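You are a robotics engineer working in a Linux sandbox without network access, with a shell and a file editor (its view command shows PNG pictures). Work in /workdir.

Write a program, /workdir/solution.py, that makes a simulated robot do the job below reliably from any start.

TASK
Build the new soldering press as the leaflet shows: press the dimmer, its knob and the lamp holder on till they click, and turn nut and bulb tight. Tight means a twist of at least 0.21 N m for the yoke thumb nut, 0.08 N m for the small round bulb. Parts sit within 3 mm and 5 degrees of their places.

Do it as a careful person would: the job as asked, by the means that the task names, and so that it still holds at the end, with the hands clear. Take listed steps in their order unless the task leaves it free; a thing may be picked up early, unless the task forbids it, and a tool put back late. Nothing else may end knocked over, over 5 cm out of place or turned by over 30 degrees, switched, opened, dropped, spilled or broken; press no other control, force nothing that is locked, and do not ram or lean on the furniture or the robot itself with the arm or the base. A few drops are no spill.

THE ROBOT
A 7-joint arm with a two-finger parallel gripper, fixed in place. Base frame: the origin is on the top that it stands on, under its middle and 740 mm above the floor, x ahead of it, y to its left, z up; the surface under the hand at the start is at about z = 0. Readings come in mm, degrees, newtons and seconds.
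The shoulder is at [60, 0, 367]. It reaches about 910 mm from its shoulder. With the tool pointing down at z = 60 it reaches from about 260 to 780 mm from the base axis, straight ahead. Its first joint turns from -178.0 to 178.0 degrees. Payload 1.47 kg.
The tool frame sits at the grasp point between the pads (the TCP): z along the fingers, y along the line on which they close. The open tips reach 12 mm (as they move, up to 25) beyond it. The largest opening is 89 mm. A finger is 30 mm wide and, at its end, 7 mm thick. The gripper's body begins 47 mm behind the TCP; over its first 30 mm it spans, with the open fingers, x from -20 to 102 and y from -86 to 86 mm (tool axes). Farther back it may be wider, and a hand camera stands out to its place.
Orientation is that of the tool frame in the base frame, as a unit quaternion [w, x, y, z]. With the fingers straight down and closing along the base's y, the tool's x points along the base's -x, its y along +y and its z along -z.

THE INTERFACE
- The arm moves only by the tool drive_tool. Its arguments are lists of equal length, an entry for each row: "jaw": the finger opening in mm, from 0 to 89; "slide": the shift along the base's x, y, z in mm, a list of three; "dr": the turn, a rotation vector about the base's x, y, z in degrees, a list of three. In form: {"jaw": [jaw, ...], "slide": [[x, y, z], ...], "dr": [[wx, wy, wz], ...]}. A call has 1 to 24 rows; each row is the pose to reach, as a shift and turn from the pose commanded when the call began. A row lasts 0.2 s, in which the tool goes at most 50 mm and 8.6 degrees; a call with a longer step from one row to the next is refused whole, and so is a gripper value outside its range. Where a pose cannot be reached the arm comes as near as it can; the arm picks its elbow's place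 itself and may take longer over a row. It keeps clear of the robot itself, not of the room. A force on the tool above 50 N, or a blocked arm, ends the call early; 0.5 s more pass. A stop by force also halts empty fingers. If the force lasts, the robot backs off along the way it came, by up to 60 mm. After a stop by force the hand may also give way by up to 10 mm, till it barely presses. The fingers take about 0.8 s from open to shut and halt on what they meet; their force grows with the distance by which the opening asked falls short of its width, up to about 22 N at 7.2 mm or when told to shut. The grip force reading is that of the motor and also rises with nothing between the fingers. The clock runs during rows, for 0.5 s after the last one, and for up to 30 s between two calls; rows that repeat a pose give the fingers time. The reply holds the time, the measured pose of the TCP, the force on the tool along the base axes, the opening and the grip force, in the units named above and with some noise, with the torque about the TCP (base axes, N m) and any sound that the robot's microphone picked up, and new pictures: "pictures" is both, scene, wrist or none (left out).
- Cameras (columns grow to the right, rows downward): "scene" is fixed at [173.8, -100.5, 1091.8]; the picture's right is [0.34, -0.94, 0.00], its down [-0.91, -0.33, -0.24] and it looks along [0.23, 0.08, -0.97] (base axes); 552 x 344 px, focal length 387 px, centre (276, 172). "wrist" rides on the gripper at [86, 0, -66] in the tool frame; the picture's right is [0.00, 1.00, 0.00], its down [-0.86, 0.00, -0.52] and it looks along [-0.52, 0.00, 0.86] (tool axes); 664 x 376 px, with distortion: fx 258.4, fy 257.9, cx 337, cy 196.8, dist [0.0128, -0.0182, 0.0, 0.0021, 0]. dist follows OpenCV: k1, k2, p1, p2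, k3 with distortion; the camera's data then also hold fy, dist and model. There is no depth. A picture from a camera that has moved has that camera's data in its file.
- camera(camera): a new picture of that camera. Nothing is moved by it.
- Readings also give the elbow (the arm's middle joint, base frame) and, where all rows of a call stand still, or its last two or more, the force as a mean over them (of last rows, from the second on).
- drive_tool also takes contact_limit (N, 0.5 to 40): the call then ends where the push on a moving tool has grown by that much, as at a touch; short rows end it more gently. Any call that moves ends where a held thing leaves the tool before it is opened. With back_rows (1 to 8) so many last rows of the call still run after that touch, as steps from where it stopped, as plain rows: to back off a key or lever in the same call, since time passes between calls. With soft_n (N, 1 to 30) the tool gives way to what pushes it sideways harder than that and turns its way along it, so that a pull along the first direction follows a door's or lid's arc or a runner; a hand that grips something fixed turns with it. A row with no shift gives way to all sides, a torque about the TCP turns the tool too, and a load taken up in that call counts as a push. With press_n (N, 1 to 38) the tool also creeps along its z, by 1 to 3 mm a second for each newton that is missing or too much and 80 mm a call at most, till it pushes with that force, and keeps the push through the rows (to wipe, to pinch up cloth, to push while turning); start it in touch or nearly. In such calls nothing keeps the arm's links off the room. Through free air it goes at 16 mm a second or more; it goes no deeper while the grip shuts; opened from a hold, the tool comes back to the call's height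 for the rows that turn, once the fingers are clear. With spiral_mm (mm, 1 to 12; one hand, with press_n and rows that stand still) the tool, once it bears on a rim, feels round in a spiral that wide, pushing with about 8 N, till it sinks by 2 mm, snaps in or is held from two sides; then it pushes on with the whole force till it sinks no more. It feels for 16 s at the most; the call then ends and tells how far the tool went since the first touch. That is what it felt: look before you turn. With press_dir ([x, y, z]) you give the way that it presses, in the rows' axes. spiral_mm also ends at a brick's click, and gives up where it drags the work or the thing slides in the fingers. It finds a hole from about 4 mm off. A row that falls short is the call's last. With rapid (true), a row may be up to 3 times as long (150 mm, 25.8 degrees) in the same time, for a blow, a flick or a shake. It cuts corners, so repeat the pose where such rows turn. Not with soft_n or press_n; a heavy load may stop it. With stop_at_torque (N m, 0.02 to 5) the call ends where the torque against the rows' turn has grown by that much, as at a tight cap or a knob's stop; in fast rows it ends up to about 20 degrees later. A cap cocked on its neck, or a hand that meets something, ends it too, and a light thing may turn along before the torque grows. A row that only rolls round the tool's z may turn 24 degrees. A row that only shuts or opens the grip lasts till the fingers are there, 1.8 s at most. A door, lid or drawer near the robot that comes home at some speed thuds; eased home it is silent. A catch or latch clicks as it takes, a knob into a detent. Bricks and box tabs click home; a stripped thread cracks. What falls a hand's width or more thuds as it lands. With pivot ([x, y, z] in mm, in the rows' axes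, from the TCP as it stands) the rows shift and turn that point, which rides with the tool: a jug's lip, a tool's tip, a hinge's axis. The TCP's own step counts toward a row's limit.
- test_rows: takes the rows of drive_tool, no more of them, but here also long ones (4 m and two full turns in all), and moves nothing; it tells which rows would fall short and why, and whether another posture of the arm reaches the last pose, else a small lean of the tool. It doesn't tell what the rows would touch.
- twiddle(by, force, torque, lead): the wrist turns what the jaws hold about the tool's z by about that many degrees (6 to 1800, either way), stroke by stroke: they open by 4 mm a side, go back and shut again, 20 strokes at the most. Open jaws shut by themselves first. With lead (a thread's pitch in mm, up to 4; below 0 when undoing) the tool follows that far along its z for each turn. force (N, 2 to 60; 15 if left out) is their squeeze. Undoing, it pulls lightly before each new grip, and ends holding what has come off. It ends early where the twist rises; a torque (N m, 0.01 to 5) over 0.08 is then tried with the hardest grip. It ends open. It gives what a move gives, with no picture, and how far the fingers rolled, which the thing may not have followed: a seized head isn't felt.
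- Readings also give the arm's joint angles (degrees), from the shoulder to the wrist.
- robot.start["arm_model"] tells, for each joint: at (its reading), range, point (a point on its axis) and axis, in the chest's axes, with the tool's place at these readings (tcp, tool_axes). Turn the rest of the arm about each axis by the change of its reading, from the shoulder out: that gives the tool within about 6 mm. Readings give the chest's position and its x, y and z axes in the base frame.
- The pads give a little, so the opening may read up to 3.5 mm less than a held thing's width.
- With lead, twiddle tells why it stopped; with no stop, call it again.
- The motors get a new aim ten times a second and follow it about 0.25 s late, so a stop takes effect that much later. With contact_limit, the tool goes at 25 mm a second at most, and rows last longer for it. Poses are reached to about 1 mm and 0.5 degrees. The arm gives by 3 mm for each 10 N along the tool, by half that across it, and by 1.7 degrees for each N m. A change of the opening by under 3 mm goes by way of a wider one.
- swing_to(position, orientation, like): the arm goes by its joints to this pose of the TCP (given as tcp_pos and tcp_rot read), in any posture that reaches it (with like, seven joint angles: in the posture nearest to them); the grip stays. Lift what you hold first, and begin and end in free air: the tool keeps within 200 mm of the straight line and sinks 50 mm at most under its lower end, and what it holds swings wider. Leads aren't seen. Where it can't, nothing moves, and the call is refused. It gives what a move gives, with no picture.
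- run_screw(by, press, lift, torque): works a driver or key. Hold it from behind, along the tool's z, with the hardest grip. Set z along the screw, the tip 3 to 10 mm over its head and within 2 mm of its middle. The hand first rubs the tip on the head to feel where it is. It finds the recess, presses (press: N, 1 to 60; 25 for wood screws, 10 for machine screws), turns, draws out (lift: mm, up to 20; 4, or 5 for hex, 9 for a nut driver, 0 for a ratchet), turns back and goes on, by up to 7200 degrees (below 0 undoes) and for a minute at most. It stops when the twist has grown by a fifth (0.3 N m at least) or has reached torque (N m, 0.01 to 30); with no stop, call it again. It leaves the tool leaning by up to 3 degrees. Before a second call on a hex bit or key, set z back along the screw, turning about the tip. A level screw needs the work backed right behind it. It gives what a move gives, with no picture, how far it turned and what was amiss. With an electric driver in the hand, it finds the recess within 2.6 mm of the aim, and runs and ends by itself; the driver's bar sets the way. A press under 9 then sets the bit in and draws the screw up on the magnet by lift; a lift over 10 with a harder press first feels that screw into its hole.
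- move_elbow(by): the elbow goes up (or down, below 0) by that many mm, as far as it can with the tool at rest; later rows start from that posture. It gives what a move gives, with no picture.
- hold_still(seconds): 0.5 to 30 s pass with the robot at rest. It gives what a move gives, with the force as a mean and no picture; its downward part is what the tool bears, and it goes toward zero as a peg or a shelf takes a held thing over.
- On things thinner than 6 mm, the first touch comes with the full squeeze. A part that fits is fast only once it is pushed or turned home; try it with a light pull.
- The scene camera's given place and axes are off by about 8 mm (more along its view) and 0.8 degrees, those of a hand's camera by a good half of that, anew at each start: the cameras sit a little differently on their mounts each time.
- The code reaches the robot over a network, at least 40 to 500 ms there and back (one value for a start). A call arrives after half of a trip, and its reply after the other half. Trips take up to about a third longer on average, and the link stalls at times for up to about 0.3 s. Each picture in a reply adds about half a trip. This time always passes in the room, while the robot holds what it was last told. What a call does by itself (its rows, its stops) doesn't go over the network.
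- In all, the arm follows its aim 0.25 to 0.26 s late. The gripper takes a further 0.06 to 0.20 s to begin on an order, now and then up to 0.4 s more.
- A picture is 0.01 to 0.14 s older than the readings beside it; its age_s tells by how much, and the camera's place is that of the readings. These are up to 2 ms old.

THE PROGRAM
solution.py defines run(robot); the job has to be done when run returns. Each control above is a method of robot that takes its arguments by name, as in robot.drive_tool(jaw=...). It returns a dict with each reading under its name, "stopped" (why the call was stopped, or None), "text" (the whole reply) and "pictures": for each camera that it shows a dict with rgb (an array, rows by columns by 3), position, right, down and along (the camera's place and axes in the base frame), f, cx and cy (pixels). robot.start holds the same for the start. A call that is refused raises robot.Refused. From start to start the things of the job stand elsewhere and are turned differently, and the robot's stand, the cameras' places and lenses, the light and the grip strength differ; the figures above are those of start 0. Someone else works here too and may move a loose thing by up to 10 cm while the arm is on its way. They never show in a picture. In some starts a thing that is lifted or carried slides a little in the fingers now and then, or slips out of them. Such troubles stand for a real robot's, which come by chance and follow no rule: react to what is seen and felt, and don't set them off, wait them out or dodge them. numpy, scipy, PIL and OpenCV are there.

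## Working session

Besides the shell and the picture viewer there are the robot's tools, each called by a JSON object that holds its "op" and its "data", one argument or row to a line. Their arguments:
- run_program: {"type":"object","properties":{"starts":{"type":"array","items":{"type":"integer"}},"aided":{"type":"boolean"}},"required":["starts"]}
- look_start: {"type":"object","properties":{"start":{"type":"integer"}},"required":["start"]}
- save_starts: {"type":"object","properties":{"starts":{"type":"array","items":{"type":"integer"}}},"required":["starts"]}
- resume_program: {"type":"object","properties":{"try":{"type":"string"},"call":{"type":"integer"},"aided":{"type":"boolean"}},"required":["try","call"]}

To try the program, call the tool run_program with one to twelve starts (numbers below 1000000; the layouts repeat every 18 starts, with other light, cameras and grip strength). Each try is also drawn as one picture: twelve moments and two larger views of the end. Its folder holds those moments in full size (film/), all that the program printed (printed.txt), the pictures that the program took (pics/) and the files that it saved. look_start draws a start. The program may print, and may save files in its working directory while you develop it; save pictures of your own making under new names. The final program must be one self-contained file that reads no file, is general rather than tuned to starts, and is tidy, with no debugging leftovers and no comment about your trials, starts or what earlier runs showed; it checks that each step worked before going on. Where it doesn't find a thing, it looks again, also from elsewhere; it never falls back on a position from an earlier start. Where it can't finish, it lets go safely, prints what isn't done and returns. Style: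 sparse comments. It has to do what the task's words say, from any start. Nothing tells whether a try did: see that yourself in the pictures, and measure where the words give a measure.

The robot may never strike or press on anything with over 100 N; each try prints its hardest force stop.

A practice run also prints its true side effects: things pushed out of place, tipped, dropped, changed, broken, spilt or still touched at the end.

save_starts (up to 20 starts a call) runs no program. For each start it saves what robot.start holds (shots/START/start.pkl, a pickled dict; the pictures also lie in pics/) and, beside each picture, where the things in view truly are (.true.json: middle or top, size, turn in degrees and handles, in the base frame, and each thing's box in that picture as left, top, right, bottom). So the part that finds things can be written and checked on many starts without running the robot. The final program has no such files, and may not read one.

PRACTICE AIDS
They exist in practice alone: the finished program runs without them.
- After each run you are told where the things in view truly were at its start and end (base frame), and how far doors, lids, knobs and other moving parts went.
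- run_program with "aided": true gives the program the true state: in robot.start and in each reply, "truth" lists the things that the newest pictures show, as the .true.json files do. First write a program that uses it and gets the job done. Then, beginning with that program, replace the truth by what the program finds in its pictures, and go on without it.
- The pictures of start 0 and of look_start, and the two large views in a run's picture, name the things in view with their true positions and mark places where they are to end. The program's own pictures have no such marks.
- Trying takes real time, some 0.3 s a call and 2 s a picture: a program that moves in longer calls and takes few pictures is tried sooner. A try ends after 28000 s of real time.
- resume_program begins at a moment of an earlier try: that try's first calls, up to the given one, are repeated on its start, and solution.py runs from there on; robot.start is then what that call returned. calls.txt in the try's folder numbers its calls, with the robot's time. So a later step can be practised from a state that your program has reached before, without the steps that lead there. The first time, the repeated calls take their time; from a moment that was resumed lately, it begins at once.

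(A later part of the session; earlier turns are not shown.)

```bash
cd /workdir; cat src/10_geometry.py src/30_parts.py src/50_arm.py
```

```text
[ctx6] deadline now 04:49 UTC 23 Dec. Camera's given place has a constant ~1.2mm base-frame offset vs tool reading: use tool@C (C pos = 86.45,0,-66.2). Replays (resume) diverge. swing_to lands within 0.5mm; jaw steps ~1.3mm
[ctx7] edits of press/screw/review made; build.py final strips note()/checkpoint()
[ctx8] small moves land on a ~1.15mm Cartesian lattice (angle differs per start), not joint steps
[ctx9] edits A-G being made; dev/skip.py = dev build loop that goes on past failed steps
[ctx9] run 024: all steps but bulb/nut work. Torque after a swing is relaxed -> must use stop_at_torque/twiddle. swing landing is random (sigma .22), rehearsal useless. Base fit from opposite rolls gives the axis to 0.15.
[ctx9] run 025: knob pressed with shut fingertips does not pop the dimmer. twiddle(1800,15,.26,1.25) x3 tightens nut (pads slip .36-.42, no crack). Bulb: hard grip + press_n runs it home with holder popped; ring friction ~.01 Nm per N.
"""Builds the soldering press. Lengths are in mm, angles in degrees, poses are 4 x 4 matrices."""
from collections import namedtuple
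from contextlib import suppress
from functools import cached_property
from itertools import product

import cv2
import numpy as np
from scipy.spatial.transform import Rotation

X, Y, Z = np.eye(3)


def unit(v):
    v = np.asarray(v, float)
    return v / np.maximum(np.linalg.norm(v, axis=-1, keepdims=True), 1e-9)


def shift(*v):
    T = np.eye(4)
    T[:3, 3] = np.ravel(v)
    return T


def turn(axis, angle=1.0):
    T = np.eye(4)
    T[:3, :3] = cv2.Rodrigues(np.radians(np.asarray(axis, float) * angle))[0]
    return T


def frame(x, y, z, origin=(0, 0, 0)):
    T = shift(origin)
    T[:3, :3] = np.array([x, y, z]).T
    return T


def inv(T):
    out = np.eye(4)
    out[:3, :3] = T[:3, :3].T
    out[:3, 3] = -T[:3, :3].T @ T[:3, 3]
    return out


def apply(T, points):
    return np.asarray(points, float) @ T[:3, :3].T + T[:3, 3]


def rotvec(T):
    return Rotation.from_matrix(T[..., :3, :3]).as_rotvec(degrees=True)


def about(point, T):
    return shift(point) @ T @ shift(-np.asarray(point, float))


def gap(A, B):
    """Distance and angle between two poses."""
    return np.linalg.norm(A[:3, 3] - B[:3, 3]), np.linalg.norm(rotvec(A @ inv(B)))


def blend(A, B, share):
    T = turn(rotvec(B @ inv(A)), share) @ A
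    T[:3, 3] = A[:3, 3] + share * (B[:3, 3] - A[:3, 3])
    return T


def line(A, B, step=20.0, angle=5.0):
    d, a = gap(A, B)
    n = max(1, int(np.ceil(max(d / step, a / angle))))
    return [blend(A, B, (i + 1) / n) for i in range(n)]


def angle_between(a, b):
    return np.degrees(np.arccos(np.clip(unit(a) @ unit(b), -1, 1)))


def swing_onto(a, b):
    """The least turn that takes direction a to direction b."""
    axis = np.cross(a, b)
    if np.linalg.norm(axis) < 1e-9:
        axis = np.cross(a, X if abs(a[0]) < 0.9 else Y)
    return turn(unit(axis), angle_between(a, b))


def heading(T):
    return np.degrees(np.arctan2(T[1, 0], T[0, 0]))


def compass(angle):
    return np.array([np.cos(np.radians(angle)), np.sin(np.radians(angle)), 0.0])


# ---------------------------------------------------------------- the kit

YELLOW, STEEL, ALLOY, BRASS = (210, 170, 90), (100, 98, 95), (190, 188, 180), (165, 132, 50)
BRICK, RED, ORANGE, BROWN = (159, 84, 59), (188, 58, 50), (225, 143, 40), (85, 58, 48)
CREAM, WHITE, GREEN, PINE = (225, 214, 193), (226, 219, 206), (85, 154, 97), (215, 165, 107)
BLUED = (50, 54, 68)
PLATE = 20.4


class Thing:
    """Something on the bench. Its place is kept in the frame of what carries it."""

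    def __init__(self, name, shape):
        self.name, self.shape = name, shape
        self.parent = self.local = None

    @property
    def pose(self):
        return self.local if self.parent is None else self.parent.pose @ self.local

    @pose.setter
    def pose(self, T):
        self.put(T, self.parent)

    def put(self, T, parent=None):
        self.parent, self.local = parent, T if parent is None else inv(parent.pose) @ T

    @property
    def middle(self):
        return apply(self.pose, self.shape.middle)

    @property
    def blocks(self):
        return [] if self.local is None else moved(self.pose, self.shape.blocks)


class Part(Thing):
    """turns: how many ways round it looks the same, 0 if it is round. lies: the tilts it can come to rest in.

    grips: closing axis, width, middle and half size of the faces that the pads may touch.
    """

    def __init__(self, name, shape, turns, lies, grips):
        super().__init__(name, shape)
        self.turns, self.grips = turns, grips
        self.spins = np.array([turn(Z, a) for a in range(0, 360, 360 // (turns or 24))])
        self.rests = [self.resting(axis, angle) for axis, angle in [(X, 0)] + lies]
        self.score, self.lost_at = 0.0, None

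    def resting(self, axis, angle):
        T = turn(axis, angle)
        heights = list(apply(T, self.shape.creases[:, :3])[:, 2]) + [T[2, 2] * z - r for r, z, _ in self.shape.domes]
        return shift(*-apply(T, self.shape.middle)[:2], -min(heights)) @ T

    def levelled(self, T):
        """The pose without the slight tilt of a fit; a round part that lies has its x level."""
        z = T[:3, 2]
        if z[2] > 0.995 and self.shape.bounds[1, 2] < 100:
            return about(apply(T, self.shape.middle), swing_onto(z, Z)) @ T
        if not self.turns and abs(z[2]) < 0.995:
            x = unit(np.cross(Z, z))
            return frame(x, np.cross(z, x), z, T[:3, 3])
        return T

    def yaws(self, rest, step):
        upright = abs(rest[2, 2]) > 0.999
        return [0] if upright and not self.turns else np.arange(0, 360 / (self.turns if upright else 1), step)


def base_shape():
    s = Shape(3).box((-110, 110), (-75, 75), (0, PLATE), foot=False).paint(YELLOW)
    for x in (-42, 42):
        s.lathe([(16.7, PLATE), (16.7, 23.5), (10.6, 23.5), (10.6, 56)], x, 12).bore(5.7, (20, 56), x, 12, [1])
    for x, y, a, b, top in ((0, -36, 20.5, 15.5, 27.5), (-80, -34, 15.5, 27.5, 26.3)):
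        corners = np.array([(-1, -1), (1, -1), (1, 1), (-1, 1)])
        s.prism(corners * (a + 3, b + 3) + (x, y), (PLATE, top)).prism(corners[::-1] * (a, b) + (x, y), (PLATE, top))
        for k in (-1, 1):
            s.blocks += [block(sorted((x + k * a, x + k * (a + 3))), (y - b - 3, y + b + 3), (20, top)),
                         block((x - a, x + a), sorted((y + k * b, y + k * (b + 3))), (20, top))]
    s.lathe([(18.6, PLATE), (18.6, 31.6)], 82, -36).bore(8.4, (20, 31.6), 82, -36, [1])
    return s.box((-24.7, 24.7), (43.3, 70.7), (PLATE, 200)).lathe([(3.8, 200), (3.8, 230)], 0, 57)


def stand_shape():
    return Shape(3).box((-52, 52), (-130, 130), (0, 30)).lathe([(12, 30), (12, 130)], 0, 100)


def rack_shape():
    return Shape(3).box((-27, 27), (-100, 100), (0, 28)).ring(12.3, 28, 0, -70).ring(8.3, 28).ring(13.3, 28, 0, 70)


def leaflet_shape():
    s, normal = Shape(6), unit((0, -268, 145))
    corners = np.array([(-210.5, 0, 0), (210.5, 0, 0), (210.5, 145, 268), (-210.5, 145, 268)])
    for a, b in zip(corners, np.roll(corners, -1, 0)):
        s.edge(a, b, normal, normal)
    s.blocks = (moved(turn(X, 61.6), [block((-210, 210), (2, 305), (-8, -0.5))])
                + moved(shift(0, 192, 0) @ turn(X, 105), [block((-210, 210), (0, 230), (0, 40))])
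                + [block((-210, 210), (8, 192), (0, 3))])
    return s


def kit():
    anvil = Shape(2).box((-19.6, 19.6), (-14.6, 14.6), (0, 30)).paint(STEEL)
    nest = Shape(2).box((-20, -6.5), (-13, 13), (0, 12)).box((6.5, 20), (-13, 13), (0, 12))
    nest.blocks.append(block((-20, 20), (-13, 13), (0, 9.7)))
    carriage = Shape(3).tee(58, 14, 22, -70, 34).bore(12.3, (0, 34), 0, -48).paint(PINE)
    yoke = Shape(3).tee(56, 13, 16, 60, 12).bore(4.6, (0, 12), 0, 45).paint(ALLOY)
    for k in (-1, 1):
        anvil.lathe([(2.5, 30), (2.5, 36), (1.3, 38)], 14 * k)
        nest.bore(2.8, (0, 12), 14 * k).paint(BRICK)
        nest.edge((-6.5, 13 * k, 9.7), (6.5, 13 * k, 9.7), k * Y, Z)
        nest.edge((-6.5, 13 * k, 0), (6.5, 13 * k, 0), k * Y, -Z)
        carriage.bore(6.3, (0, 34), 42 * k)
        yoke.bore(4.5, (0, 12), 42 * k)
    dimmer = Shape(2).box((-15, 15), (-27, 27), (0, 20)).paint(CREAM)
    dimmer.box((-10.7, 10.7), (14.5, 24.6), (20, 27.7)).paint(GREEN).lathe([(3, 20), (3, 32)], 0, -11)
    knob = Shape(2).lathe([(11, 0), (11, 16.6), (9.4, 18)]).bore(3.2, (0, 12), ends=[0]).paint(RED)
    holder = Shape(2).lathe([(7, 0), (7, 10.4)]).paint(BRASS)
    holder.lathe([(17.5, 10.4), (17.5, 42)]).bore(13.4, (20, 42), ends=[1]).paint(BROWN)
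    bulb = Shape(2).lathe([(10, 0), (12.5, 6), (12.5, 19), (14.6, 21), (16.2, 26), (17.4, 32), (19.5, 38)], rims=[1])
    bulb.dome(22.3, 51.3, 38).paint(WHITE)
    rod = Shape(3).lathe([(6, 0), (6, 180), (4, 180), (4, 193), (2, 197)])
    spacer = Shape(2).lathe([(10.4, 0), (10.4, 26)]).bore(6.5, (0, 26)).paint(WHITE)
    spring = Shape(2, 0.75).lathe([(8.6, 1.2), (8.6, 39.2)]).paint(BLUED)
    nut = Shape(2).lathe([(8, 0), (8, 5), (14.8, 5), (14.8, 16)]).bore(4.4, (0, 16)).paint(BRASS)
    guard = Shape(2).lathe([(11.7, 0), (11.7, 21), (20, 21), (20, 32)]).bore(8.5, (0, 32)).paint(ORANGE)
    iron = Shape(3).lathe([(8, 0), (8, 94), (13, 94), (13, 155), (10.5, 194), (6.5, 194), (6.5, 204)])

    def barrel(width, low, high):
        return [(X, width, (0, 0, (low + high) / 2), (0, 0, (high - low) / 2))]

    def brick(x, y, z):
        return [(X, x, (0, 0, z / 2), (0, y / 2, z / 2)), (Y, y, (0, 0, z / 2), (x / 2, 0, z / 2))]

    def tee(stem, bar, middle, reach, z):
        return [(X, stem, (0, middle, z / 2), (0, reach, z / 2))] + [
            (Y, bar, (x, 0, z / 2), (16, 0, z / 2)) for x in (-40, 40)]

    side, over = (X, 90), (X, 180)
    parts = [Part('anvil', anvil, 2, [side, (Y, 90), (X, 152)], brick(40, 30, 30)),
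             Part('nest', nest, 2, [side, (Y, 90), over], brick(40, 26, 12)),
             Part('dimmer', dimmer, 1, [(Y, 90), (Y, -90), side, (X, -90), (Y, 146), (Y, -146)], brick(30, 54, 20)),
             Part('knob', knob, 0, [side, over], barrel(22, 0, 16.6)),
             Part('holder', holder, 0, [side, over, (X, 45)], barrel(36, 11, 42)),
             Part('bulb', bulb, 0, [(X, 78)], barrel(44.6, 51.3, 51.3)),
             Part('carriage', carriage, 1, [(X, -90)], tee(44, 28, -42, 27, 34)),
             Part('yoke', yoke, 1, [side], tee(32, 26, 37, 23, 12)),
             Part('nut', nut, 0, [side], barrel(29.8, 5, 16)),
             Part('guard', guard, 0, [(X, 69), side, over], barrel(40, 21, 32)),
             Part('iron', iron, 0, [side], barrel(26, 100, 160))]
    for k in ('left', 'right'):
        parts += [Part(k + ' rod', rod, 0, [side], barrel(12, 90, 180)),
                  Part(k + ' spacer', spacer, 0, [side], barrel(20.8, 0, 26)),
                  Part(k + ' spring', spring, 0, [side], barrel(19, 0, 40))]
    return {part.name: part for part in parts}


STAND_PLACES = {'left rod': (-28, 25, 4), 'right rod': (28, 25, 4), 'left spring': (-28, -40, 30),
                'right spring': (28, -40, 30), 'left spacer': (-28, -100, 30), 'right spacer': (28, -100, 30),
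                'iron': (0, 100, 36)}
RACK_PLACES = {'guard': (0, -70, 8), 'holder': (0, 0, 17.6), 'bulb': (0, 70, 8)}


# stroke: the turn per grip. release: the heights between which the part may be let go onto the thread.
Thread = namedtuple('Thread', 'pitch stroke release torque')


class Step:
    """The part's seat on what carries it, and the heights over the seat at which it can meet a rim."""

    def __init__(self, part, parent, seat, rims, click=False, slides=False, thread=None):
        self.part, self.parent, self.seat, self.rims = part, parent, shift(seat), rims
        self.click, self.slides, self.thread = click, slides, thread


STEPS = {step.part: step for step in [
    Step('anvil', 'base', (0, -36, PLATE), [7]),
    Step('nest', 'anvil', (0, 0, 30), [8]),
    Step('dimmer', 'base', (-80, -34, PLATE), [6], click=True),
    Step('knob', 'dimmer', (0, -11, 20), [12], click=True),
    Step('holder', 'base', (82, -36, 21.2), [10.4], click=True),
    Step('bulb', 'holder', (0, 0, 21), [21], thread=Thread(3.6, 70, (12, 19), 0.115)),
    Step('left rod', 'base', (-42, 12, PLATE), [35.6]),
    Step('right rod', 'base', (42, 12, PLATE), [35.6]),
    Step('left spacer', 'left rod', (0, 0, 35.6), [161.4, 144.4], slides=True),
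    Step('right spacer', 'right rod', (0, 0, 35.6), [161.4, 144.4], slides=True),
    Step('left spring', 'left rod', (0, 0, 61.6), [135.4, 118.4], slides=True),
    Step('right spring', 'right rod', (0, 0, 61.6), [135.4, 118.4], slides=True),
    Step('carriage', 'base', (0, 12, 122), [95.4, 78.4]),
    Step('yoke', 'base', (0, 12, 200), [30, 17.4]),
    Step('nut', 'base', (0, 57, 212), [18], thread=Thread(1.25, 270, (6, 9), 0.26)),
    Step('guard', 'carriage', (0, -48, 13), [21]),
    Step('iron', 'guard', (0, 0, -62), [94])]}
# ---------------------------------------------------------------- moving

class Trouble(Exception):
    pass


class Dropped(Trouble):
    pass


class Declined(Trouble):
    pass


def tool_pose(reading):
    w, x, y, z = reading['tcp_rot']
    T = shift(reading['tcp_pos'])
    T[:3, :3] = Rotation.from_quat([x, y, z, w]).as_matrix()
    return T


def room_for(T, q, blocks, hand):
    return np.minimum(clearance(placed(T, hand), blocks), clearance(arm_balls(q), blocks))


def spaced(path, step, angle=8.0):
    """Rows along a dense path, none longer than the given step."""
    rows, last = [], path[0]
    for T, after in zip(path[1:], path[2:] + [None]):
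        if after is None or np.any(np.array(gap(last, after)) > (step, angle)):
            rows += line(last, T, step, angle)
            last = T
    return rows


class Arm:
    def __init__(self, robot):
        self.robot = robot
        self.reading = robot.start
        self.jaw = 89.0
        self.snaps = self.pops = 0  # snap joints heard to take and to come off
        self.resume()

    @property
    def tool(self):
        return tool_pose(self.reading)

    @property
    def joints(self):
        return np.array(self.reading['joint angles'])

    @property
    def opening(self):
        return self.reading['opening']

    @property
    def force(self):
        return np.array(self.reading.get('mean force') or self.reading['ft_force'])

    def resume(self):
        """Takes the measured pose for the commanded one; later readings refine that."""
        self.aim, self.readings = shift(-self.give()) @ self.tool, 1

    def give(self):
        """How far the present force pushes the tool from its commanded place."""
        force, z = self.force, self.tool[:3, 2]
        return 0.15 * (force + z * (force @ z)) * (np.linalg.norm(force) > 3)

    def call(self, name, **arguments):
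        try:
            reply = getattr(self.robot, name)(**arguments)
        except self.robot.Refused as refusal:
            raise Declined(f'{name} was refused: {refusal}')
        heard = reply.get('heard') or ''
        self.snaps += heard.count('snap')
        self.pops += heard.count('pop')
        if 'tcp_pos' in reply:
            self.reading = reply
        return reply

    def rows(self, poses, jaw=None, **options):
        """Runs through the poses; tells whether the last one was reached without a stop."""
        self.jaw = self.jaw if jaw is None else float(np.clip(jaw, 0, 89))
        poses = list(poses)
        while poses:
            some, poses = poses[:24], poses[24:]
            self.call('drive_tool', jaw=[self.jaw] * len(some),
                      slide=[(T[:3, 3] - self.aim[:3, 3]).tolist() for T in some],
                      dr=[rotvec(T @ inv(self.aim)).tolist() for T in some], **options)
            stop = self.reading['stopped']
            if stop and 'line' in stop:
                path = sum((line(a, b, 0.1, 0.2) for a, b in zip([self.aim] + some, some)), [self.aim])
                self.aim = min(path, key=lambda T: sum(gap(T, self.tool)))
            elif stop and 'measured' in stop:
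                self.aim = self.tool
            elif stop or 'press_n' in options or 'soft_n' in options:
                self.resume()
            else:
                self.aim = some[-1]
            if stop:
                return False
        if not options and np.linalg.norm(self.force) < 2.5 and gap(self.aim, self.tool)[0] < 8:
            self.readings = min(self.readings + 1, 4)
            self.aim = blend(self.aim, self.tool, 1 / self.readings)
        return True

    def straight(self, goal, step=30.0, **options):
        return self.rows(line(self.aim, goal, step, 8), **options)

    def raise_by(self, height, **options):
        return self.straight(shift(height * Z) @ self.aim, **options)

    def touch(self, goal, limit, step=5.0):
        """Goes straight to the goal unless something is met; tells whether it got there."""
        return self.rows(line(self.aim, goal, step, 2), contact_limit=limit)

    def settle(self, goal, tolerance, point=(0, 0, 0)):
        """Nudges the tool till this point of it is over its goal. The arm lands differently at each height."""
        for rise in (0, 0.5, -0.5, 1, 0.25, 1.4, -0.25, 0.75, -0.8, 1.2, 0):
            miss = apply(goal, point) - apply(self.tool, point)
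            if np.hypot(*miss[:2]) < tolerance and abs(miss[2]) < 1.8:
                break
            if not self.rows([shift(miss * (0.5, 0.5, 1) + rise * Z) @ self.aim], contact_limit=5):
                break

    def set_jaw(self, jaw):
        self.rows([self.aim], jaw)

    def swing(self, T, q):
        x, y, z, w = Rotation.from_matrix(T[:3, :3]).as_quat()
        self.call('swing_to', position=T[:3, 3].tolist(), orientation=[w, x, y, z], like=q.tolist())
        self.resume()
        return not self.reading['stopped']

    def route(self, goal, q_goal, blocks, hand):
        """Up, across by the joints and down again, as low as is clear of the blocks."""
        start, q_start = self.aim, self.joints
        spare = room_for([start, goal], [q_start, q_goal], blocks, hand) - 2.5
        lowest = min(start[2, 3], goal[2, 3])

        def legs(T, q, height):
            rise = max(0, height - T[2, 3])
            inward = unit((SHOULDER - T[:3, 3]) * [1, 1, 0])
            ways = [(-T[:3, 2], 0), (2 * Z + inward, 0), (2 * Z - inward, 0), (Z, 20), (Z + inward, 0), (Z, 40)]
            for way, lean in [(Z, 0)] + ways * int(rise > 0):
                leaning = about(T[:3, 3], turn(np.cross(Z, inward), lean)) @ T
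                leg = [T] + line(T, shift(unit(way) * rise / max(unit(way)[2], 0.5)) @ leaning, 12)
                q_leg, room = solve(leg, q)
                if room.min() > min(room[0], 0) - 1.5:
                    yield leg, q_leg, room_for(leg, q_leg, blocks, hand)

        def wanted(path, ends, most):
            run = np.cumsum([0] + [np.dot(gap(a, b), (1, 2)) for a, b in zip(path, path[1:])])
            ways = np.array([run, run[-1] - run])
            return np.minimum(ends[:, None] + 0.08 * np.maximum(ways - 80, 0), most).min(0)

        for (least, most), rise in product(((11, 18), (3, 9)), (0, 40, 80, 120, 160, 200, 250, 300, 360, 430)):
            ends = np.minimum(spare, least)
            ups = [leg for leg in legs(start, q_start, lowest + rise) if leg[2].min() > ends[0]]
            downs = [leg for leg in legs(goal, q_goal, lowest + rise) if leg[2].min() > ends[1]]
            for (up, q_up, room_up), (down, q_down, room_down) in product(ups[:2], downs[:2]):
                n = int(np.abs(q_down[-1] - q_up[-1]).max() / 1.5 + gap(up[-1], down[-1])[0] / 25) + 2
                q_mid = np.linspace(q_up[-1], q_down[-1], n)
                across = [up[-1]] + list(chain(q_mid[1:-1])[2]) + [down[-1]]
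                room = np.concatenate([room_up, room_for(across, q_mid, blocks, hand), room_down[::-1]])
                if np.all(room >= wanted(up + across + down[::-1], ends, most)):
                    return up, across, q_mid, down[::-1]
        raise Trouble('no clear way')

    def travel(self, goal, q_goal, blocks, hand):
        for _ in range(3):
            up, across, q_mid, down = self.route(goal, q_goal, blocks, hand)
            if np.abs(q_mid[-1] - q_mid[0]).max() < 22:
                done = self.rows(spaced(up, 35) + spaced(across, 40) + spaced(down, 35))
            else:
                done = gap(up[0], up[-1])[0] < 1 or self.rows(spaced(up, 35))
                halts = swings(across)
                for first, last in zip([0] + halts, halts):
                    try:
                        done = done and self.swing(across[last], q_mid[last])
                    except Declined:
                        done = self.rows(spaced([self.aim] + across[first + 1:last + 1], 40))
                done = done and self.rows(spaced([self.aim] + down, 35))
            if not done:
                raise Trouble(f'stopped on the way: {self.reading["stopped"]}')
            distance, angle = gap(self.tool, goal)
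            if distance < 5 and angle < 2:
                return
            self.resume()
        raise Trouble('the arm falls short')


def swings(path):
    """Where to halt along a path by the joints, so that each piece is nearly straight and does not sag."""
    p = np.array(path)[:, :3, 3]
    bulge = np.linalg.norm(p - np.linspace(p[0], p[-1], len(p)), axis=1).max()
    if len(p) < 5 or (bulge < 120 and p[:, 2].min() > min(p[0, 2], p[-1, 2]) - 30):
        return [len(p) - 1]
    half = len(p) // 2
    return swings(path[:half + 1]) + [half + k for k in swings(path[half:])]
```

```bash
cd /workdir; cat src/65_handle.py src/68_mount.py src/69_screw.py src/70_job.py
```

```text
# ---------------------------------------------------------------- taking and letting go

def centred(H, grasp):
    """The part's pose in the tool's frame, once the fingers have pushed it to their middle."""
    at = apply(H @ grasp, 15 * Z)
    return shift(0, -at[1], 0) @ about(at, swing_onto(H[:3, :3] @ grasp[:3, 1], Y)) @ H


class Handler(Planner):
    def reach(self, part, views, hold):
        """Brings the open fingers round the part, after a last look at it."""
        T, grasp, self.width = hold
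        self.set_jaw(hold.width + SLACK)
        self.go(T @ grasp @ shift(-BACK * Z))
        view = self.snap()
        near, both = (self.judge(part, T, some, (2, 2, 1, 1, 1, 3), FINE[1:]) for some in ([view], views + [view]))
        note('before', part.name, 'score %.2f support %.2f n %d' % (near.score, near.support, near.count), gap(near.pose, T), gap(both.pose, T))
        if near.score < 0.45 and near.count > 25:
            raise Trouble(f'the {part.name} is no longer there')
        part.pose = T = part.levelled(both.pose) if T[2, 2] > 0.995 else both.pose
        self.straight(T @ grasp @ shift(-(BACK - 5) * Z))
        if not self.touch(T @ grasp, 6):
            self.back_off()
            raise Trouble(f'the fingers met something at the {part.name}')
        self.settle(T @ grasp, 0.6)

    def shut(self, part):
        self.set_jaw(0)
        note('closed', self.opening, self.width, self.reading['grasp_force'], self.force)
        if not self.width - 5 < self.opening < self.width + 2.5:
            self.width = max(self.width, self.opening)
            self.let_go()
            raise Trouble(f'the {part.name} is not between the fingers')

    def take(self, part, views, hold):
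        self.reach(part, views, hold)
        self.shut(part)
        lift = self.lift(part)
        self.held, self.grasp = part, inv(centred(inv(self.tool) @ part.pose, hold.grasp))
        self.check_grasp(self.snap(), slides=False)
        top = self.aim[2, 3] + lift
        for _ in range(3):
            if self.touch(shift((top - self.aim[2, 3]) * Z) @ self.aim, 12):
                return
        self.let_go()
        raise Trouble(f'the {part.name} does not come free')

    def check_grasp(self, view, slides=True):
        """Fits the held part to a picture, also for the case that it has slid down or turned between the pads."""
        part, tool = self.held, view.tool
        start, pad, y = tool @ inv(self.grasp), apply(tool, 15 * Z), tool[:3, 1]
        down = unit(y * y[2] - Z)

        def fitted(falls, angles, play):
            fits = [fit(part.shape, shift(fall * down) @ about(pad, turn(y, angle)) @ start, [view],
                        (0.25, 0.15, play[0], 0.1, play[1], 0.2), self.screens(part),
                        frame(np.cross(y, down), y, down), pad, FINE) for fall, angle in product(falls, angles)]
            for found in fits:
                found.score = found.support / part.shape.cover - np.dot(gap(found.pose, start), (0.006, 0.006))
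            return max(fits, key=lambda found: found.score)

        best = steady = fitted([0], [0], (0.25, 0.25))
        if slides:
            fallen = fitted((0, 3, 6, 9, 13), [0], (1.5, 0.3))
            turned = fitted((0, 3, 6, 9, 13), (-12, -6, 0, 6, 12), (1.5, 1.5))
            best = max((steady, fallen), key=lambda found: found.score)
            note('in hand', part.name, 'n %d' % steady.count, *[x for f in (steady, fallen, turned) for d in [inv(tool) @ f.pose @ inv(start) @ tool] for x in ('%.2f' % f.score, apply(d, 15 * Z) - 15 * Z, rotvec(d)[1])], 'TURNED' * int(turned.score > max(1.2 * best.score + 0.04, 0.3)))
            if turned.score > max(1.2 * best.score + 0.04, 0.3):
                best = turned
        note('held', part.name, '%.2f' % best.score, apply(inv(tool) @ best.pose @ inv(start) @ tool, 15 * Z) - 15 * Z)
        self.grasp = inv(best.pose) @ tool
        part.put(best.pose)

    def back_off(self):
        self.straight(self.aim @ shift(-BACK * Z), 10)

    def let_go(self):
        if self.held:
            self.held.put(self.tool @ inv(self.grasp))
        self.held = None
        self.set_jaw(self.width + SLACK)
        self.back_off()

    def set_down(self, place):
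        self.go(shift(20 * Z) @ place @ self.grasp)
        self.check_grasp(self.snap())
        self.straight(shift(10 * Z) @ place @ self.grasp)
        self.touch(shift(-6 * Z) @ place @ self.grasp, 3, 1.5)
        self.let_go()

    def put_aside(self):
        """Sets the held part down on free bench, as it is held if none of its steady poses can be reached."""
        part = self.held
        stages = self.stages(part, Grasps([self.grasp], [self.width], [0]))
        poses, costs = min(stages, key=lambda stage: stage[1].min())
        if np.isfinite(costs.min()):
            return self.set_down(poses[costs.argmin()])
        T = self.tool.copy()
        T[:3, 3] = self.free_spot(part)
        lowest = placed(T, self.hand())[0]
        self.go(shift((20 - (lowest[:, 2] - lowest[:, 3]).min()) * Z) @ T)
        self.touch(shift(-30 * Z) @ self.aim, 3, 1.5)
        self.let_go()
# ---------------------------------------------------------------- mounting

def stairs(top, bottom, rims):
    """Heights on the way down, close together where something may be met."""
    heights = []
    while top > bottom or not heights:
        top = max(bottom, top - (1.3 if any(-3 < top - rim < 7.5 for rim in rims) else 3.5))
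        heights.append(top)
    return heights


class Guess:
    """Where a hole may be, given the spots at which it was not. The fingers centre a part along their closing line."""
    GRID = np.stack(np.meshgrid(*[np.arange(-7, 7.1, 0.25)] * 2), -1)

    def __init__(self, closing):
        self.odds = (1 + ((self.GRID ** 2).sum(-1) + (self.GRID @ closing) ** 2) / 4) ** -2.2

    def next_after(self, missed):
        self.odds *= 1 - 0.9 * np.exp(-(np.linalg.norm(self.GRID - missed, axis=-1) / 0.7) ** 4)
        return self.GRID.reshape(-1, 2)[cv2.GaussianBlur(self.odds, (0, 0), 2).argmax()]


class Fitter(Handler):
    def over_seat(self, step):
        return (inv(self.seat(step)) @ self.tool @ inv(self.grasp))[:3, 3]

    def hover(self, step):
        """Brings the held part over its seat and lines it up; gives the heights between which to let it go."""
        part, parent = self.held, self.things[step.parent]
        for _ in range(4):
            cost, where = self.rate_seat(step, Grasps([self.grasp], [self.width], [0]))
            if not np.isfinite(cost[0]):
                raise Trouble(f'the {part.name} cannot be seated with this grasp')
            spin = inv(self.seat(step)) @ where[0]
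            drop, spin[2, 3] = spin[2, 3], step.rims[0]
            planned = self.seat(step) @ spin @ self.grasp
            self.go(shift(HOVER * Z) @ planned)
            view = self.snap()
            if not self.refit(self.base, [view]):
                self.find_again(self.base)
                continue
            self.check_grasp(view)
            if parent is not self.base:
                self.refit(parent, [view])
            goal = self.seat(step) @ spin @ self.grasp
            if np.all(np.array(gap(goal, planned)) < (4, 3)):
                goal = shift(6 * Z) @ goal
                self.rows(line(self.aim, goal, 5, 2) + [goal])
                self.settle(goal, 0.45, inv(self.grasp)[:3, 3])
                return step.thread.release if step.thread else (drop, drop + 2.5)
        raise Trouble(f'the {part.name} could not be lined up')

    def lower(self, step, goal, enough, tries):
        """Feels the held part down to a height over its seat; on a rim it tries spot after spot."""
        axes = self.seat(step)[:3, :3]
        inside = max(step.rims[-1] - 8, step.rims[-1] / 2)
        level, wanted, blocked, guess = np.inf, np.zeros(2), 0, None
        for _ in range(tries):
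            top = self.over_seat(step)[2]
            heights = stairs(top, goal or -5, step.rims + [0])
            arrived = self.rows([shift((h - top) * axes[:, 2]) @ self.aim for h in heights],
                                contact_limit=7 if top < inside else 3.5)
            *spot, height = self.over_seat(step)
            note('  at', np.array(spot + [height]), 'F', self.force, '' if arrived else 'touch')
            if arrived or height < enough:
                return True
            if height < level - 3:
                blocked, guess = 0, Guess((self.tool[:3, 1] @ axes)[:2])
            level, blocked = height, blocked + 1
            if height < inside and blocked > 3:
                return True
            if height < inside or (blocked == 1 and min(abs(height - rim) for rim in step.rims) > 4):
                self.rows([shift(self.tool[:3, 3] - self.aim[:3, 3] + Z) @ self.aim])
                wanted = np.array(spot)
                continue
            last, wanted = wanted, guess.next_after(spot)
            lifted = shift(3 * axes[:, 2]) @ self.aim
            self.rows([lifted, lifted, shift(axes[:, :2] @ (wanted - (last + spot) / 2)) @ lifted])
        return False

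    def insert(self, step):
        for tries in (14, 24, 36):
            if self.lower(step, *self.hover(step), tries):
                return
            self.raise_by(step.rims[0] + HOVER - self.over_seat(step)[2], step=5)
        raise Trouble(f'the {step.part} does not go in')

    def press(self, snaps):
        """Pushes the gripped part down till it has snapped, and lets go while the push is on."""
        for force in (3, 5, 7, 9, 12):
            if self.snaps > snaps:
                break
            eased = shift(0.15 * self.force * (1, 1, 0)) @ self.aim
            self.rows([eased] * 7, press_n=force, press_dir=[0, 0, -1])
            note('press', force, self.force, 'snaps', self.snaps, 'pops', self.pops)
        self.let_go()

    def press_again(self, part):
        grasps, poses = self.grasps_on(part), ways_round(part, part.pose)
        costs = rate(shift(-2 * Z) @ poses, grasps, self.obstacles(part), 4) + grasps.costs
        k, g = np.unravel_index(costs.argmin(), costs.shape)
        if not np.isfinite(costs[k, g]):
            raise Trouble(f'no grasp fits the {part.name}')
        note('press again', part.name, 'slant %.0f' % angle_between(grasps.poses[g][:3, 2], -Z))
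        self.reach(part, [], Hold(poses[k], grasps.poses[g], grasps.widths[g]))
        snaps = self.snaps
        self.shut(part)
        self.press(snaps)

    def secure(self):
        """Presses the mounted snap-on parts, the nearest first, until all have clicked and none has come off."""
        parts = [self.parts[name] for name, step in STEPS.items() if step.click and self.parts[name].parent]
        parts = sorted(parts, key=lambda part: gap((part.parent if part.parent in parts else part).pose, self.tool)[0])
        for part in parts * 3:
            if self.snaps - self.pops < len(parts):
                self.press_again(part)
        if self.snaps - self.pops < len(parts):
            raise Trouble('a snap-on part does not click')

# ---------------------------------------------------------------- screwing

PAD_FRICTION = 0.6
WRIST = np.eye(7)[6]


class Turner(Fitter):
    """The lamp holder comes off at a slight push on the bulb, so the tool has to roll closely round the thread."""

    def screw_grasp(self, step):
        """The tool's pose round a threaded part with the wrist at zero, its joints, and the wrist's free angles."""
        part = self.parts[step.part]
        _, width, centre, half = part.grips[0]
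        tips = centre[2] - (half[2] or 8)
        T = frame(Y, X, -Z, apply(self.seat(step), (tips + tip_reach(width)) * Z))
        T = T @ turn(Z, -first_guess(T[None])[0, 6])
        angles = np.arange(-165, 166, 5)
        poses = np.array([T @ turn(Z, a) for a in angles])
        room = np.min([clearance(placed(shift(up * Z) @ poses, open_and_shut(width)), self.obstacles(part))
                       for up in (0, BACK / 2, BACK)], 0)
        return T, solve(T)[0][0], angles[room > 2.5]

    def thread_axis(self, step, T, q, free):
        """Where the axis is. Pictures at opposite rolls cancel the errors of the camera's mount."""
        thing = self.parts.get(step.parent, self.parts[step.part])
        pairs = [(a, a + 180) for a in free if a + 180 in free]
        if not pairs:
            raise Trouble(f'there is no room to turn the {step.part}')
        fits = []
        for angle in sorted(pairs[len(pairs) // 2], key=lambda a: abs(a - self.joints[6])):
            self.go(shift(BACK * Z) @ T @ turn(Z, angle), q + angle * WRIST)
            view = self.snap()
            fits.append(max((fit(thing.shape, shift(h * Z) @ thing.pose, [view], (2, 2, 0.2, 0.05, 0.05, 0.05),
                                 self.screens(thing), widths=FINE) for h in (0, -3, -6)), key=lambda f: f.support))
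        note('axis', *[x for f in fits for x in ('%.2f' % f.support, f.count, f.pose[:3, 3] - thing.pose[:3, 3])])
        if min(found.support for found in fits) < 0.3:
            raise Trouble(f'the {thing.name} is not in its place')
        return (fits[0].pose[:3, 3] + fits[1].pose[:3, 3]) / 2

    def roll_to(self, aim, q):
        if not self.swing(aim, q):
            raise Trouble(f'stopped while turning: {self.reading["stopped"]}')

    def rehearse(self, goals):
        """Aims near the goals with which the arm lands on them. It lands alike for the same aim."""
        rng, best = np.random.default_rng(0), [(np.inf, goal) for goal, _ in goals]
        for _ in range(8):
            for k, (goal, q) in enumerate(goals):
                nudged = shift(*rng.uniform(-0.2, 0.2, 3)) @ goal @ turn(Z, rng.uniform(-2, 2))
                aim = best[k][1] if best[k][0] < 0.25 else nudged
                self.roll_to(aim, q)
                best[k] = min(best[k], (np.hypot(*(self.tool - goal)[:2, 3]), aim), key=lambda pair: pair[0])
            if max(miss for miss, _ in best) < 0.25:
                break
        note('rehearsed', _ + 1, ['%.2f' % miss for miss, aim in best])
        return [(aim, q) for (_, aim), (_, q) in zip(best, goals)]

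    def side_force(self):
        return self.force @ self.tool[:3, 1]

    def pinch(self, force, widest):
        """Closes bit by bit on a fixed part; tells whether the grip got so hard before the part pushed to a side."""
        for jaw in np.arange(widest, self.width - 12, -1.3):
            self.rows([self.aim] * 3, jaw)
            note('   jaw', jaw, self.opening, self.reading['grasp_force'], 'side %.2f' % self.side_force(), self.force)
            if abs(self.side_force()) > max(1.6, force / 2):
                return False
            if self.reading['grasp_force'] > force:
                break
        return True

    def felt_offset(self, axis):
        """How far from this axis, along the closing line, the pinched part is felt to be."""
        y, side = self.tool[:3, 1], self.side_force()
        loose = np.clip(self.opening - self.width, 0, 3) / 2
        return y * ((self.tool[:3, 3] - axis) @ y + side / 7 + np.sign(side) * loose)

    def twist(self):
        """The mean torque with which the part resists being turned clockwise."""
        twists = []
        while len(twists) < 2 or (len(twists) < 7 and np.mean(twists) > 0.02):
            twists.append(self.call('hold_still', seconds=0.5)['ft_torque'][2])
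        return np.mean(twists)

    def stroke_ends(self, step):
        """The tool's poses and joints at the start and the end of a stroke."""
        T, q, free = self.screw_grasp(step)
        T[:2, 3] = self.thread_axis(step, T, q, free)[:2]
        run = max(np.split(free, np.flatnonzero(np.diff(free) > 5) + 1), key=len)
        half = min(step.thread.stroke, run[-1] - run[0]) / 2
        return [(shift(-a * step.thread.pitch / 360 * Z) @ T @ turn(Z, run.mean() + a), q + (run.mean() + a) * WRIST)
                for a in (-half, half)]

    def tighten(self, step):
        """Turns the part down and tight in strokes. A light grip, which slips, limits the torque."""
        torque, pops = step.thread.torque, self.pops
        self.width = self.parts[step.part].grips[0][1]
        self.set_jaw(self.width + SLACK)
        ends = self.stroke_ends(step)
        self.go(shift(BACK * Z) @ ends[0][0], ends[0][1])
        if not self.touch(ends[0][0], 4):
            self.back_off()
            raise Trouble(f'the fingers met something at the {step.part}')
        firm = 1000 * torque / (PAD_FRICTION * self.width)
        force, jaw, twist, aims = firm / 3, self.width + 1.3, 0, None
        for count in range(24):
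            aims = aims or self.rehearse(ends[::-1])[::-1]
            self.roll_to(*aims[0])
            note('  start', self.tool[:3, 3] - ends[0][0][:3, 3])
            centred = self.pinch(max(force, firm * count / 16), jaw)
            if centred and self.pops == pops:
                jaw = self.jaw
                self.roll_to(*aims[1])
                twist = self.twist()
                note('turned', 'twist %.3f' % twist, self.reading['grasp_force'], 'side %.2f' % self.side_force(), self.force, self.tool[:3, 3] - ends[1][0][:3, 3])
                if twist > 0.3 * torque:
                    force = max(firm, self.reading['grasp_force'] + 1)
            if abs(self.side_force()) > max(1.6, force / 2):
                offset = shift(0.7 * self.felt_offset(ends[0][0][:3, 3]))
                note('  felt', offset[:3, 3])
                ends, aims = [(offset @ T, q) for T, q in ends], None
            self.set_jaw(self.width + SLACK)
            if twist > torque or self.pops > pops:
                break
        self.back_off()
        return twist > torque and self.pops == pops

    def screw(self, step):
        for _ in range(6):
            self.secure()
            if self.tighten(step):
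                return
        raise Trouble(f'the {step.part} does not come tight')
# ---------------------------------------------------------------- the job

class Builder(Turner):
    def __init__(self, robot):
        super().__init__(robot)
        self.done = set()

    def accept(self, step, T, screwed):
        """Keeps the part with what carries it, if this pose is its seat or, till it is screwed down, its thread."""
        part, seat = self.parts[step.part], self.seat(step)
        x, y, height = (inv(seat) @ T)[:3, 3]
        angle = min(gap(T, place)[1] for place in seat @ part.spins) if part.turns else angle_between(T[:3, 2], Z)
        aside, above, askew = (4.5, 13, 10) if step.thread and not screwed else (2.8, 2.8, 4.5)
        fine = np.hypot(x, y) < aside and -2.8 < height < above and angle < askew
        if fine:
            part.put(part.levelled(T), self.things[step.parent])
        return fine

    def in_seat(self, step, views, screwed):
        part, seat = self.parts[step.part], self.seat(step)
        place = min(seat @ part.spins, key=lambda T: gap(T, part.pose)[1])
        rests = [0] + step.rims[-1:] + ([4, 8] if step.thread else [])
        best = max((self.judge(part, place @ shift(h * Z), views, (1, 1, 2, 1.5, 1.5, 2)) for h in rests),
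                   key=lambda found: found.score)
        note('seated?', part.name, 'score %.2f support %.2f n %d' % (best.score, best.support, best.count), (inv(seat) @ best.pose)[:3, 3], 'tilt %.1f' % angle_between(best.pose[:3, 2], Z))
        return best.score > FOUND and self.accept(step, best.pose, screwed)

    def confirm(self, step, views, screwed=True):
        """Looks from several sides whether the part is in its seat."""
        part = self.parts[step.part]
        size = np.diff(part.shape.bounds, axis=0)[0]
        middle = apply(self.seat(step), part.shape.middle)
        for lean in (45, 35, 55):
            views = views + self.look(middle, 150 + 0.7 * size.max(), lean, views, part, size.min() / 2)
            if len(views) > 1 and self.in_seat(step, views[-2:], screwed):
                return True
        return False

    def mount(self, step):
        """Takes the part to its seat, by way of the bench if it needs another grasp."""
        part = self.parts[step.part]
        for _ in range(4):
            views = self.locate(part)
            if self.accept(step, part.pose, screwed=False):
                return
            hold, stage = self.plan(step)
            self.take(part, views, hold)
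            if stage is None:
                break
            self.set_down(stage)
        else:
            raise Trouble(f'the {part.name} could not be taken the right way round')
        snaps = self.snaps
        self.insert(step)
        if step.click:
            self.press(snaps)
        else:
            self.let_go()
        if not self.confirm(step, [self.snap()], screwed=False):
            raise Trouble(f'the {part.name} is not in its seat')

    def assemble(self, step):
        if self.held:
            self.put_aside()
        self.secure()
        self.mount(step)
        self.secure()
        if step.thread:
            self.screw(step)
            if not self.confirm(step, [self.snap()]):
                raise Trouble(f'the {step.part} is not screwed home')
        self.done.add(step.part)

    def review(self):
        """Looks whether the base is in place, and the mounted parts that nothing else holds down."""
        views = []
        for _ in range(3):
            views += self.look(apply(self.base.pose, (0, -10, 80)), 330, 40, views, self.base)
        if not self.refit(self.base, views):
            self.find_again(self.base)
        covered = {STEPS[name].parent for name in self.done}
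        for name, step in STEPS.items():
            if name in self.done - covered and not step.slides:
                if not self.in_seat(step, views, True) and not self.confirm(step, []):
                    self.done.remove(name)

    def recover(self, trouble):
        self.resume()
        if self.held:
            self.put_aside()
        if isinstance(trouble, Dropped):
            self.set_jaw(self.width + SLACK)
            self.touch(self.aim @ shift(-BACK * Z), 8)
        if isinstance(trouble, Dropped) or 'stopped' in str(trouble):
            self.review()

    def build(self):
        setbacks = dict.fromkeys(STEPS, 0)
        while len(self.done) < len(STEPS):
            step = next(step for name, step in STEPS.items() if name not in self.done)
            checkpoint(self, step.part)
            try:
                self.assemble(step)
                if len(self.done) == len(STEPS):
                    self.review()
            except Trouble as trouble:
                print(f'{step.part}: {trouble}')
                setbacks[step.part] += 1
                if setbacks[step.part] > 5:
                    return
                with suppress(Trouble):
                    self.recover(trouble)

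    def leave(self):
        if self.held:
            self.put_aside()
        self.look(apply(self.base.pose, (0, -60, 100)), 420, 20, subject=self.base)


def run(robot):
    builder = Builder(robot)
    try:
        restore(builder) or builder.survey()
        builder.build()
        builder.leave()
    except Trouble as trouble:
        print(trouble)
    missing = [name for name in STEPS if name not in builder.done]
    print('Not done: ' + ', '.join(missing) if missing else 'The press is built.')
```

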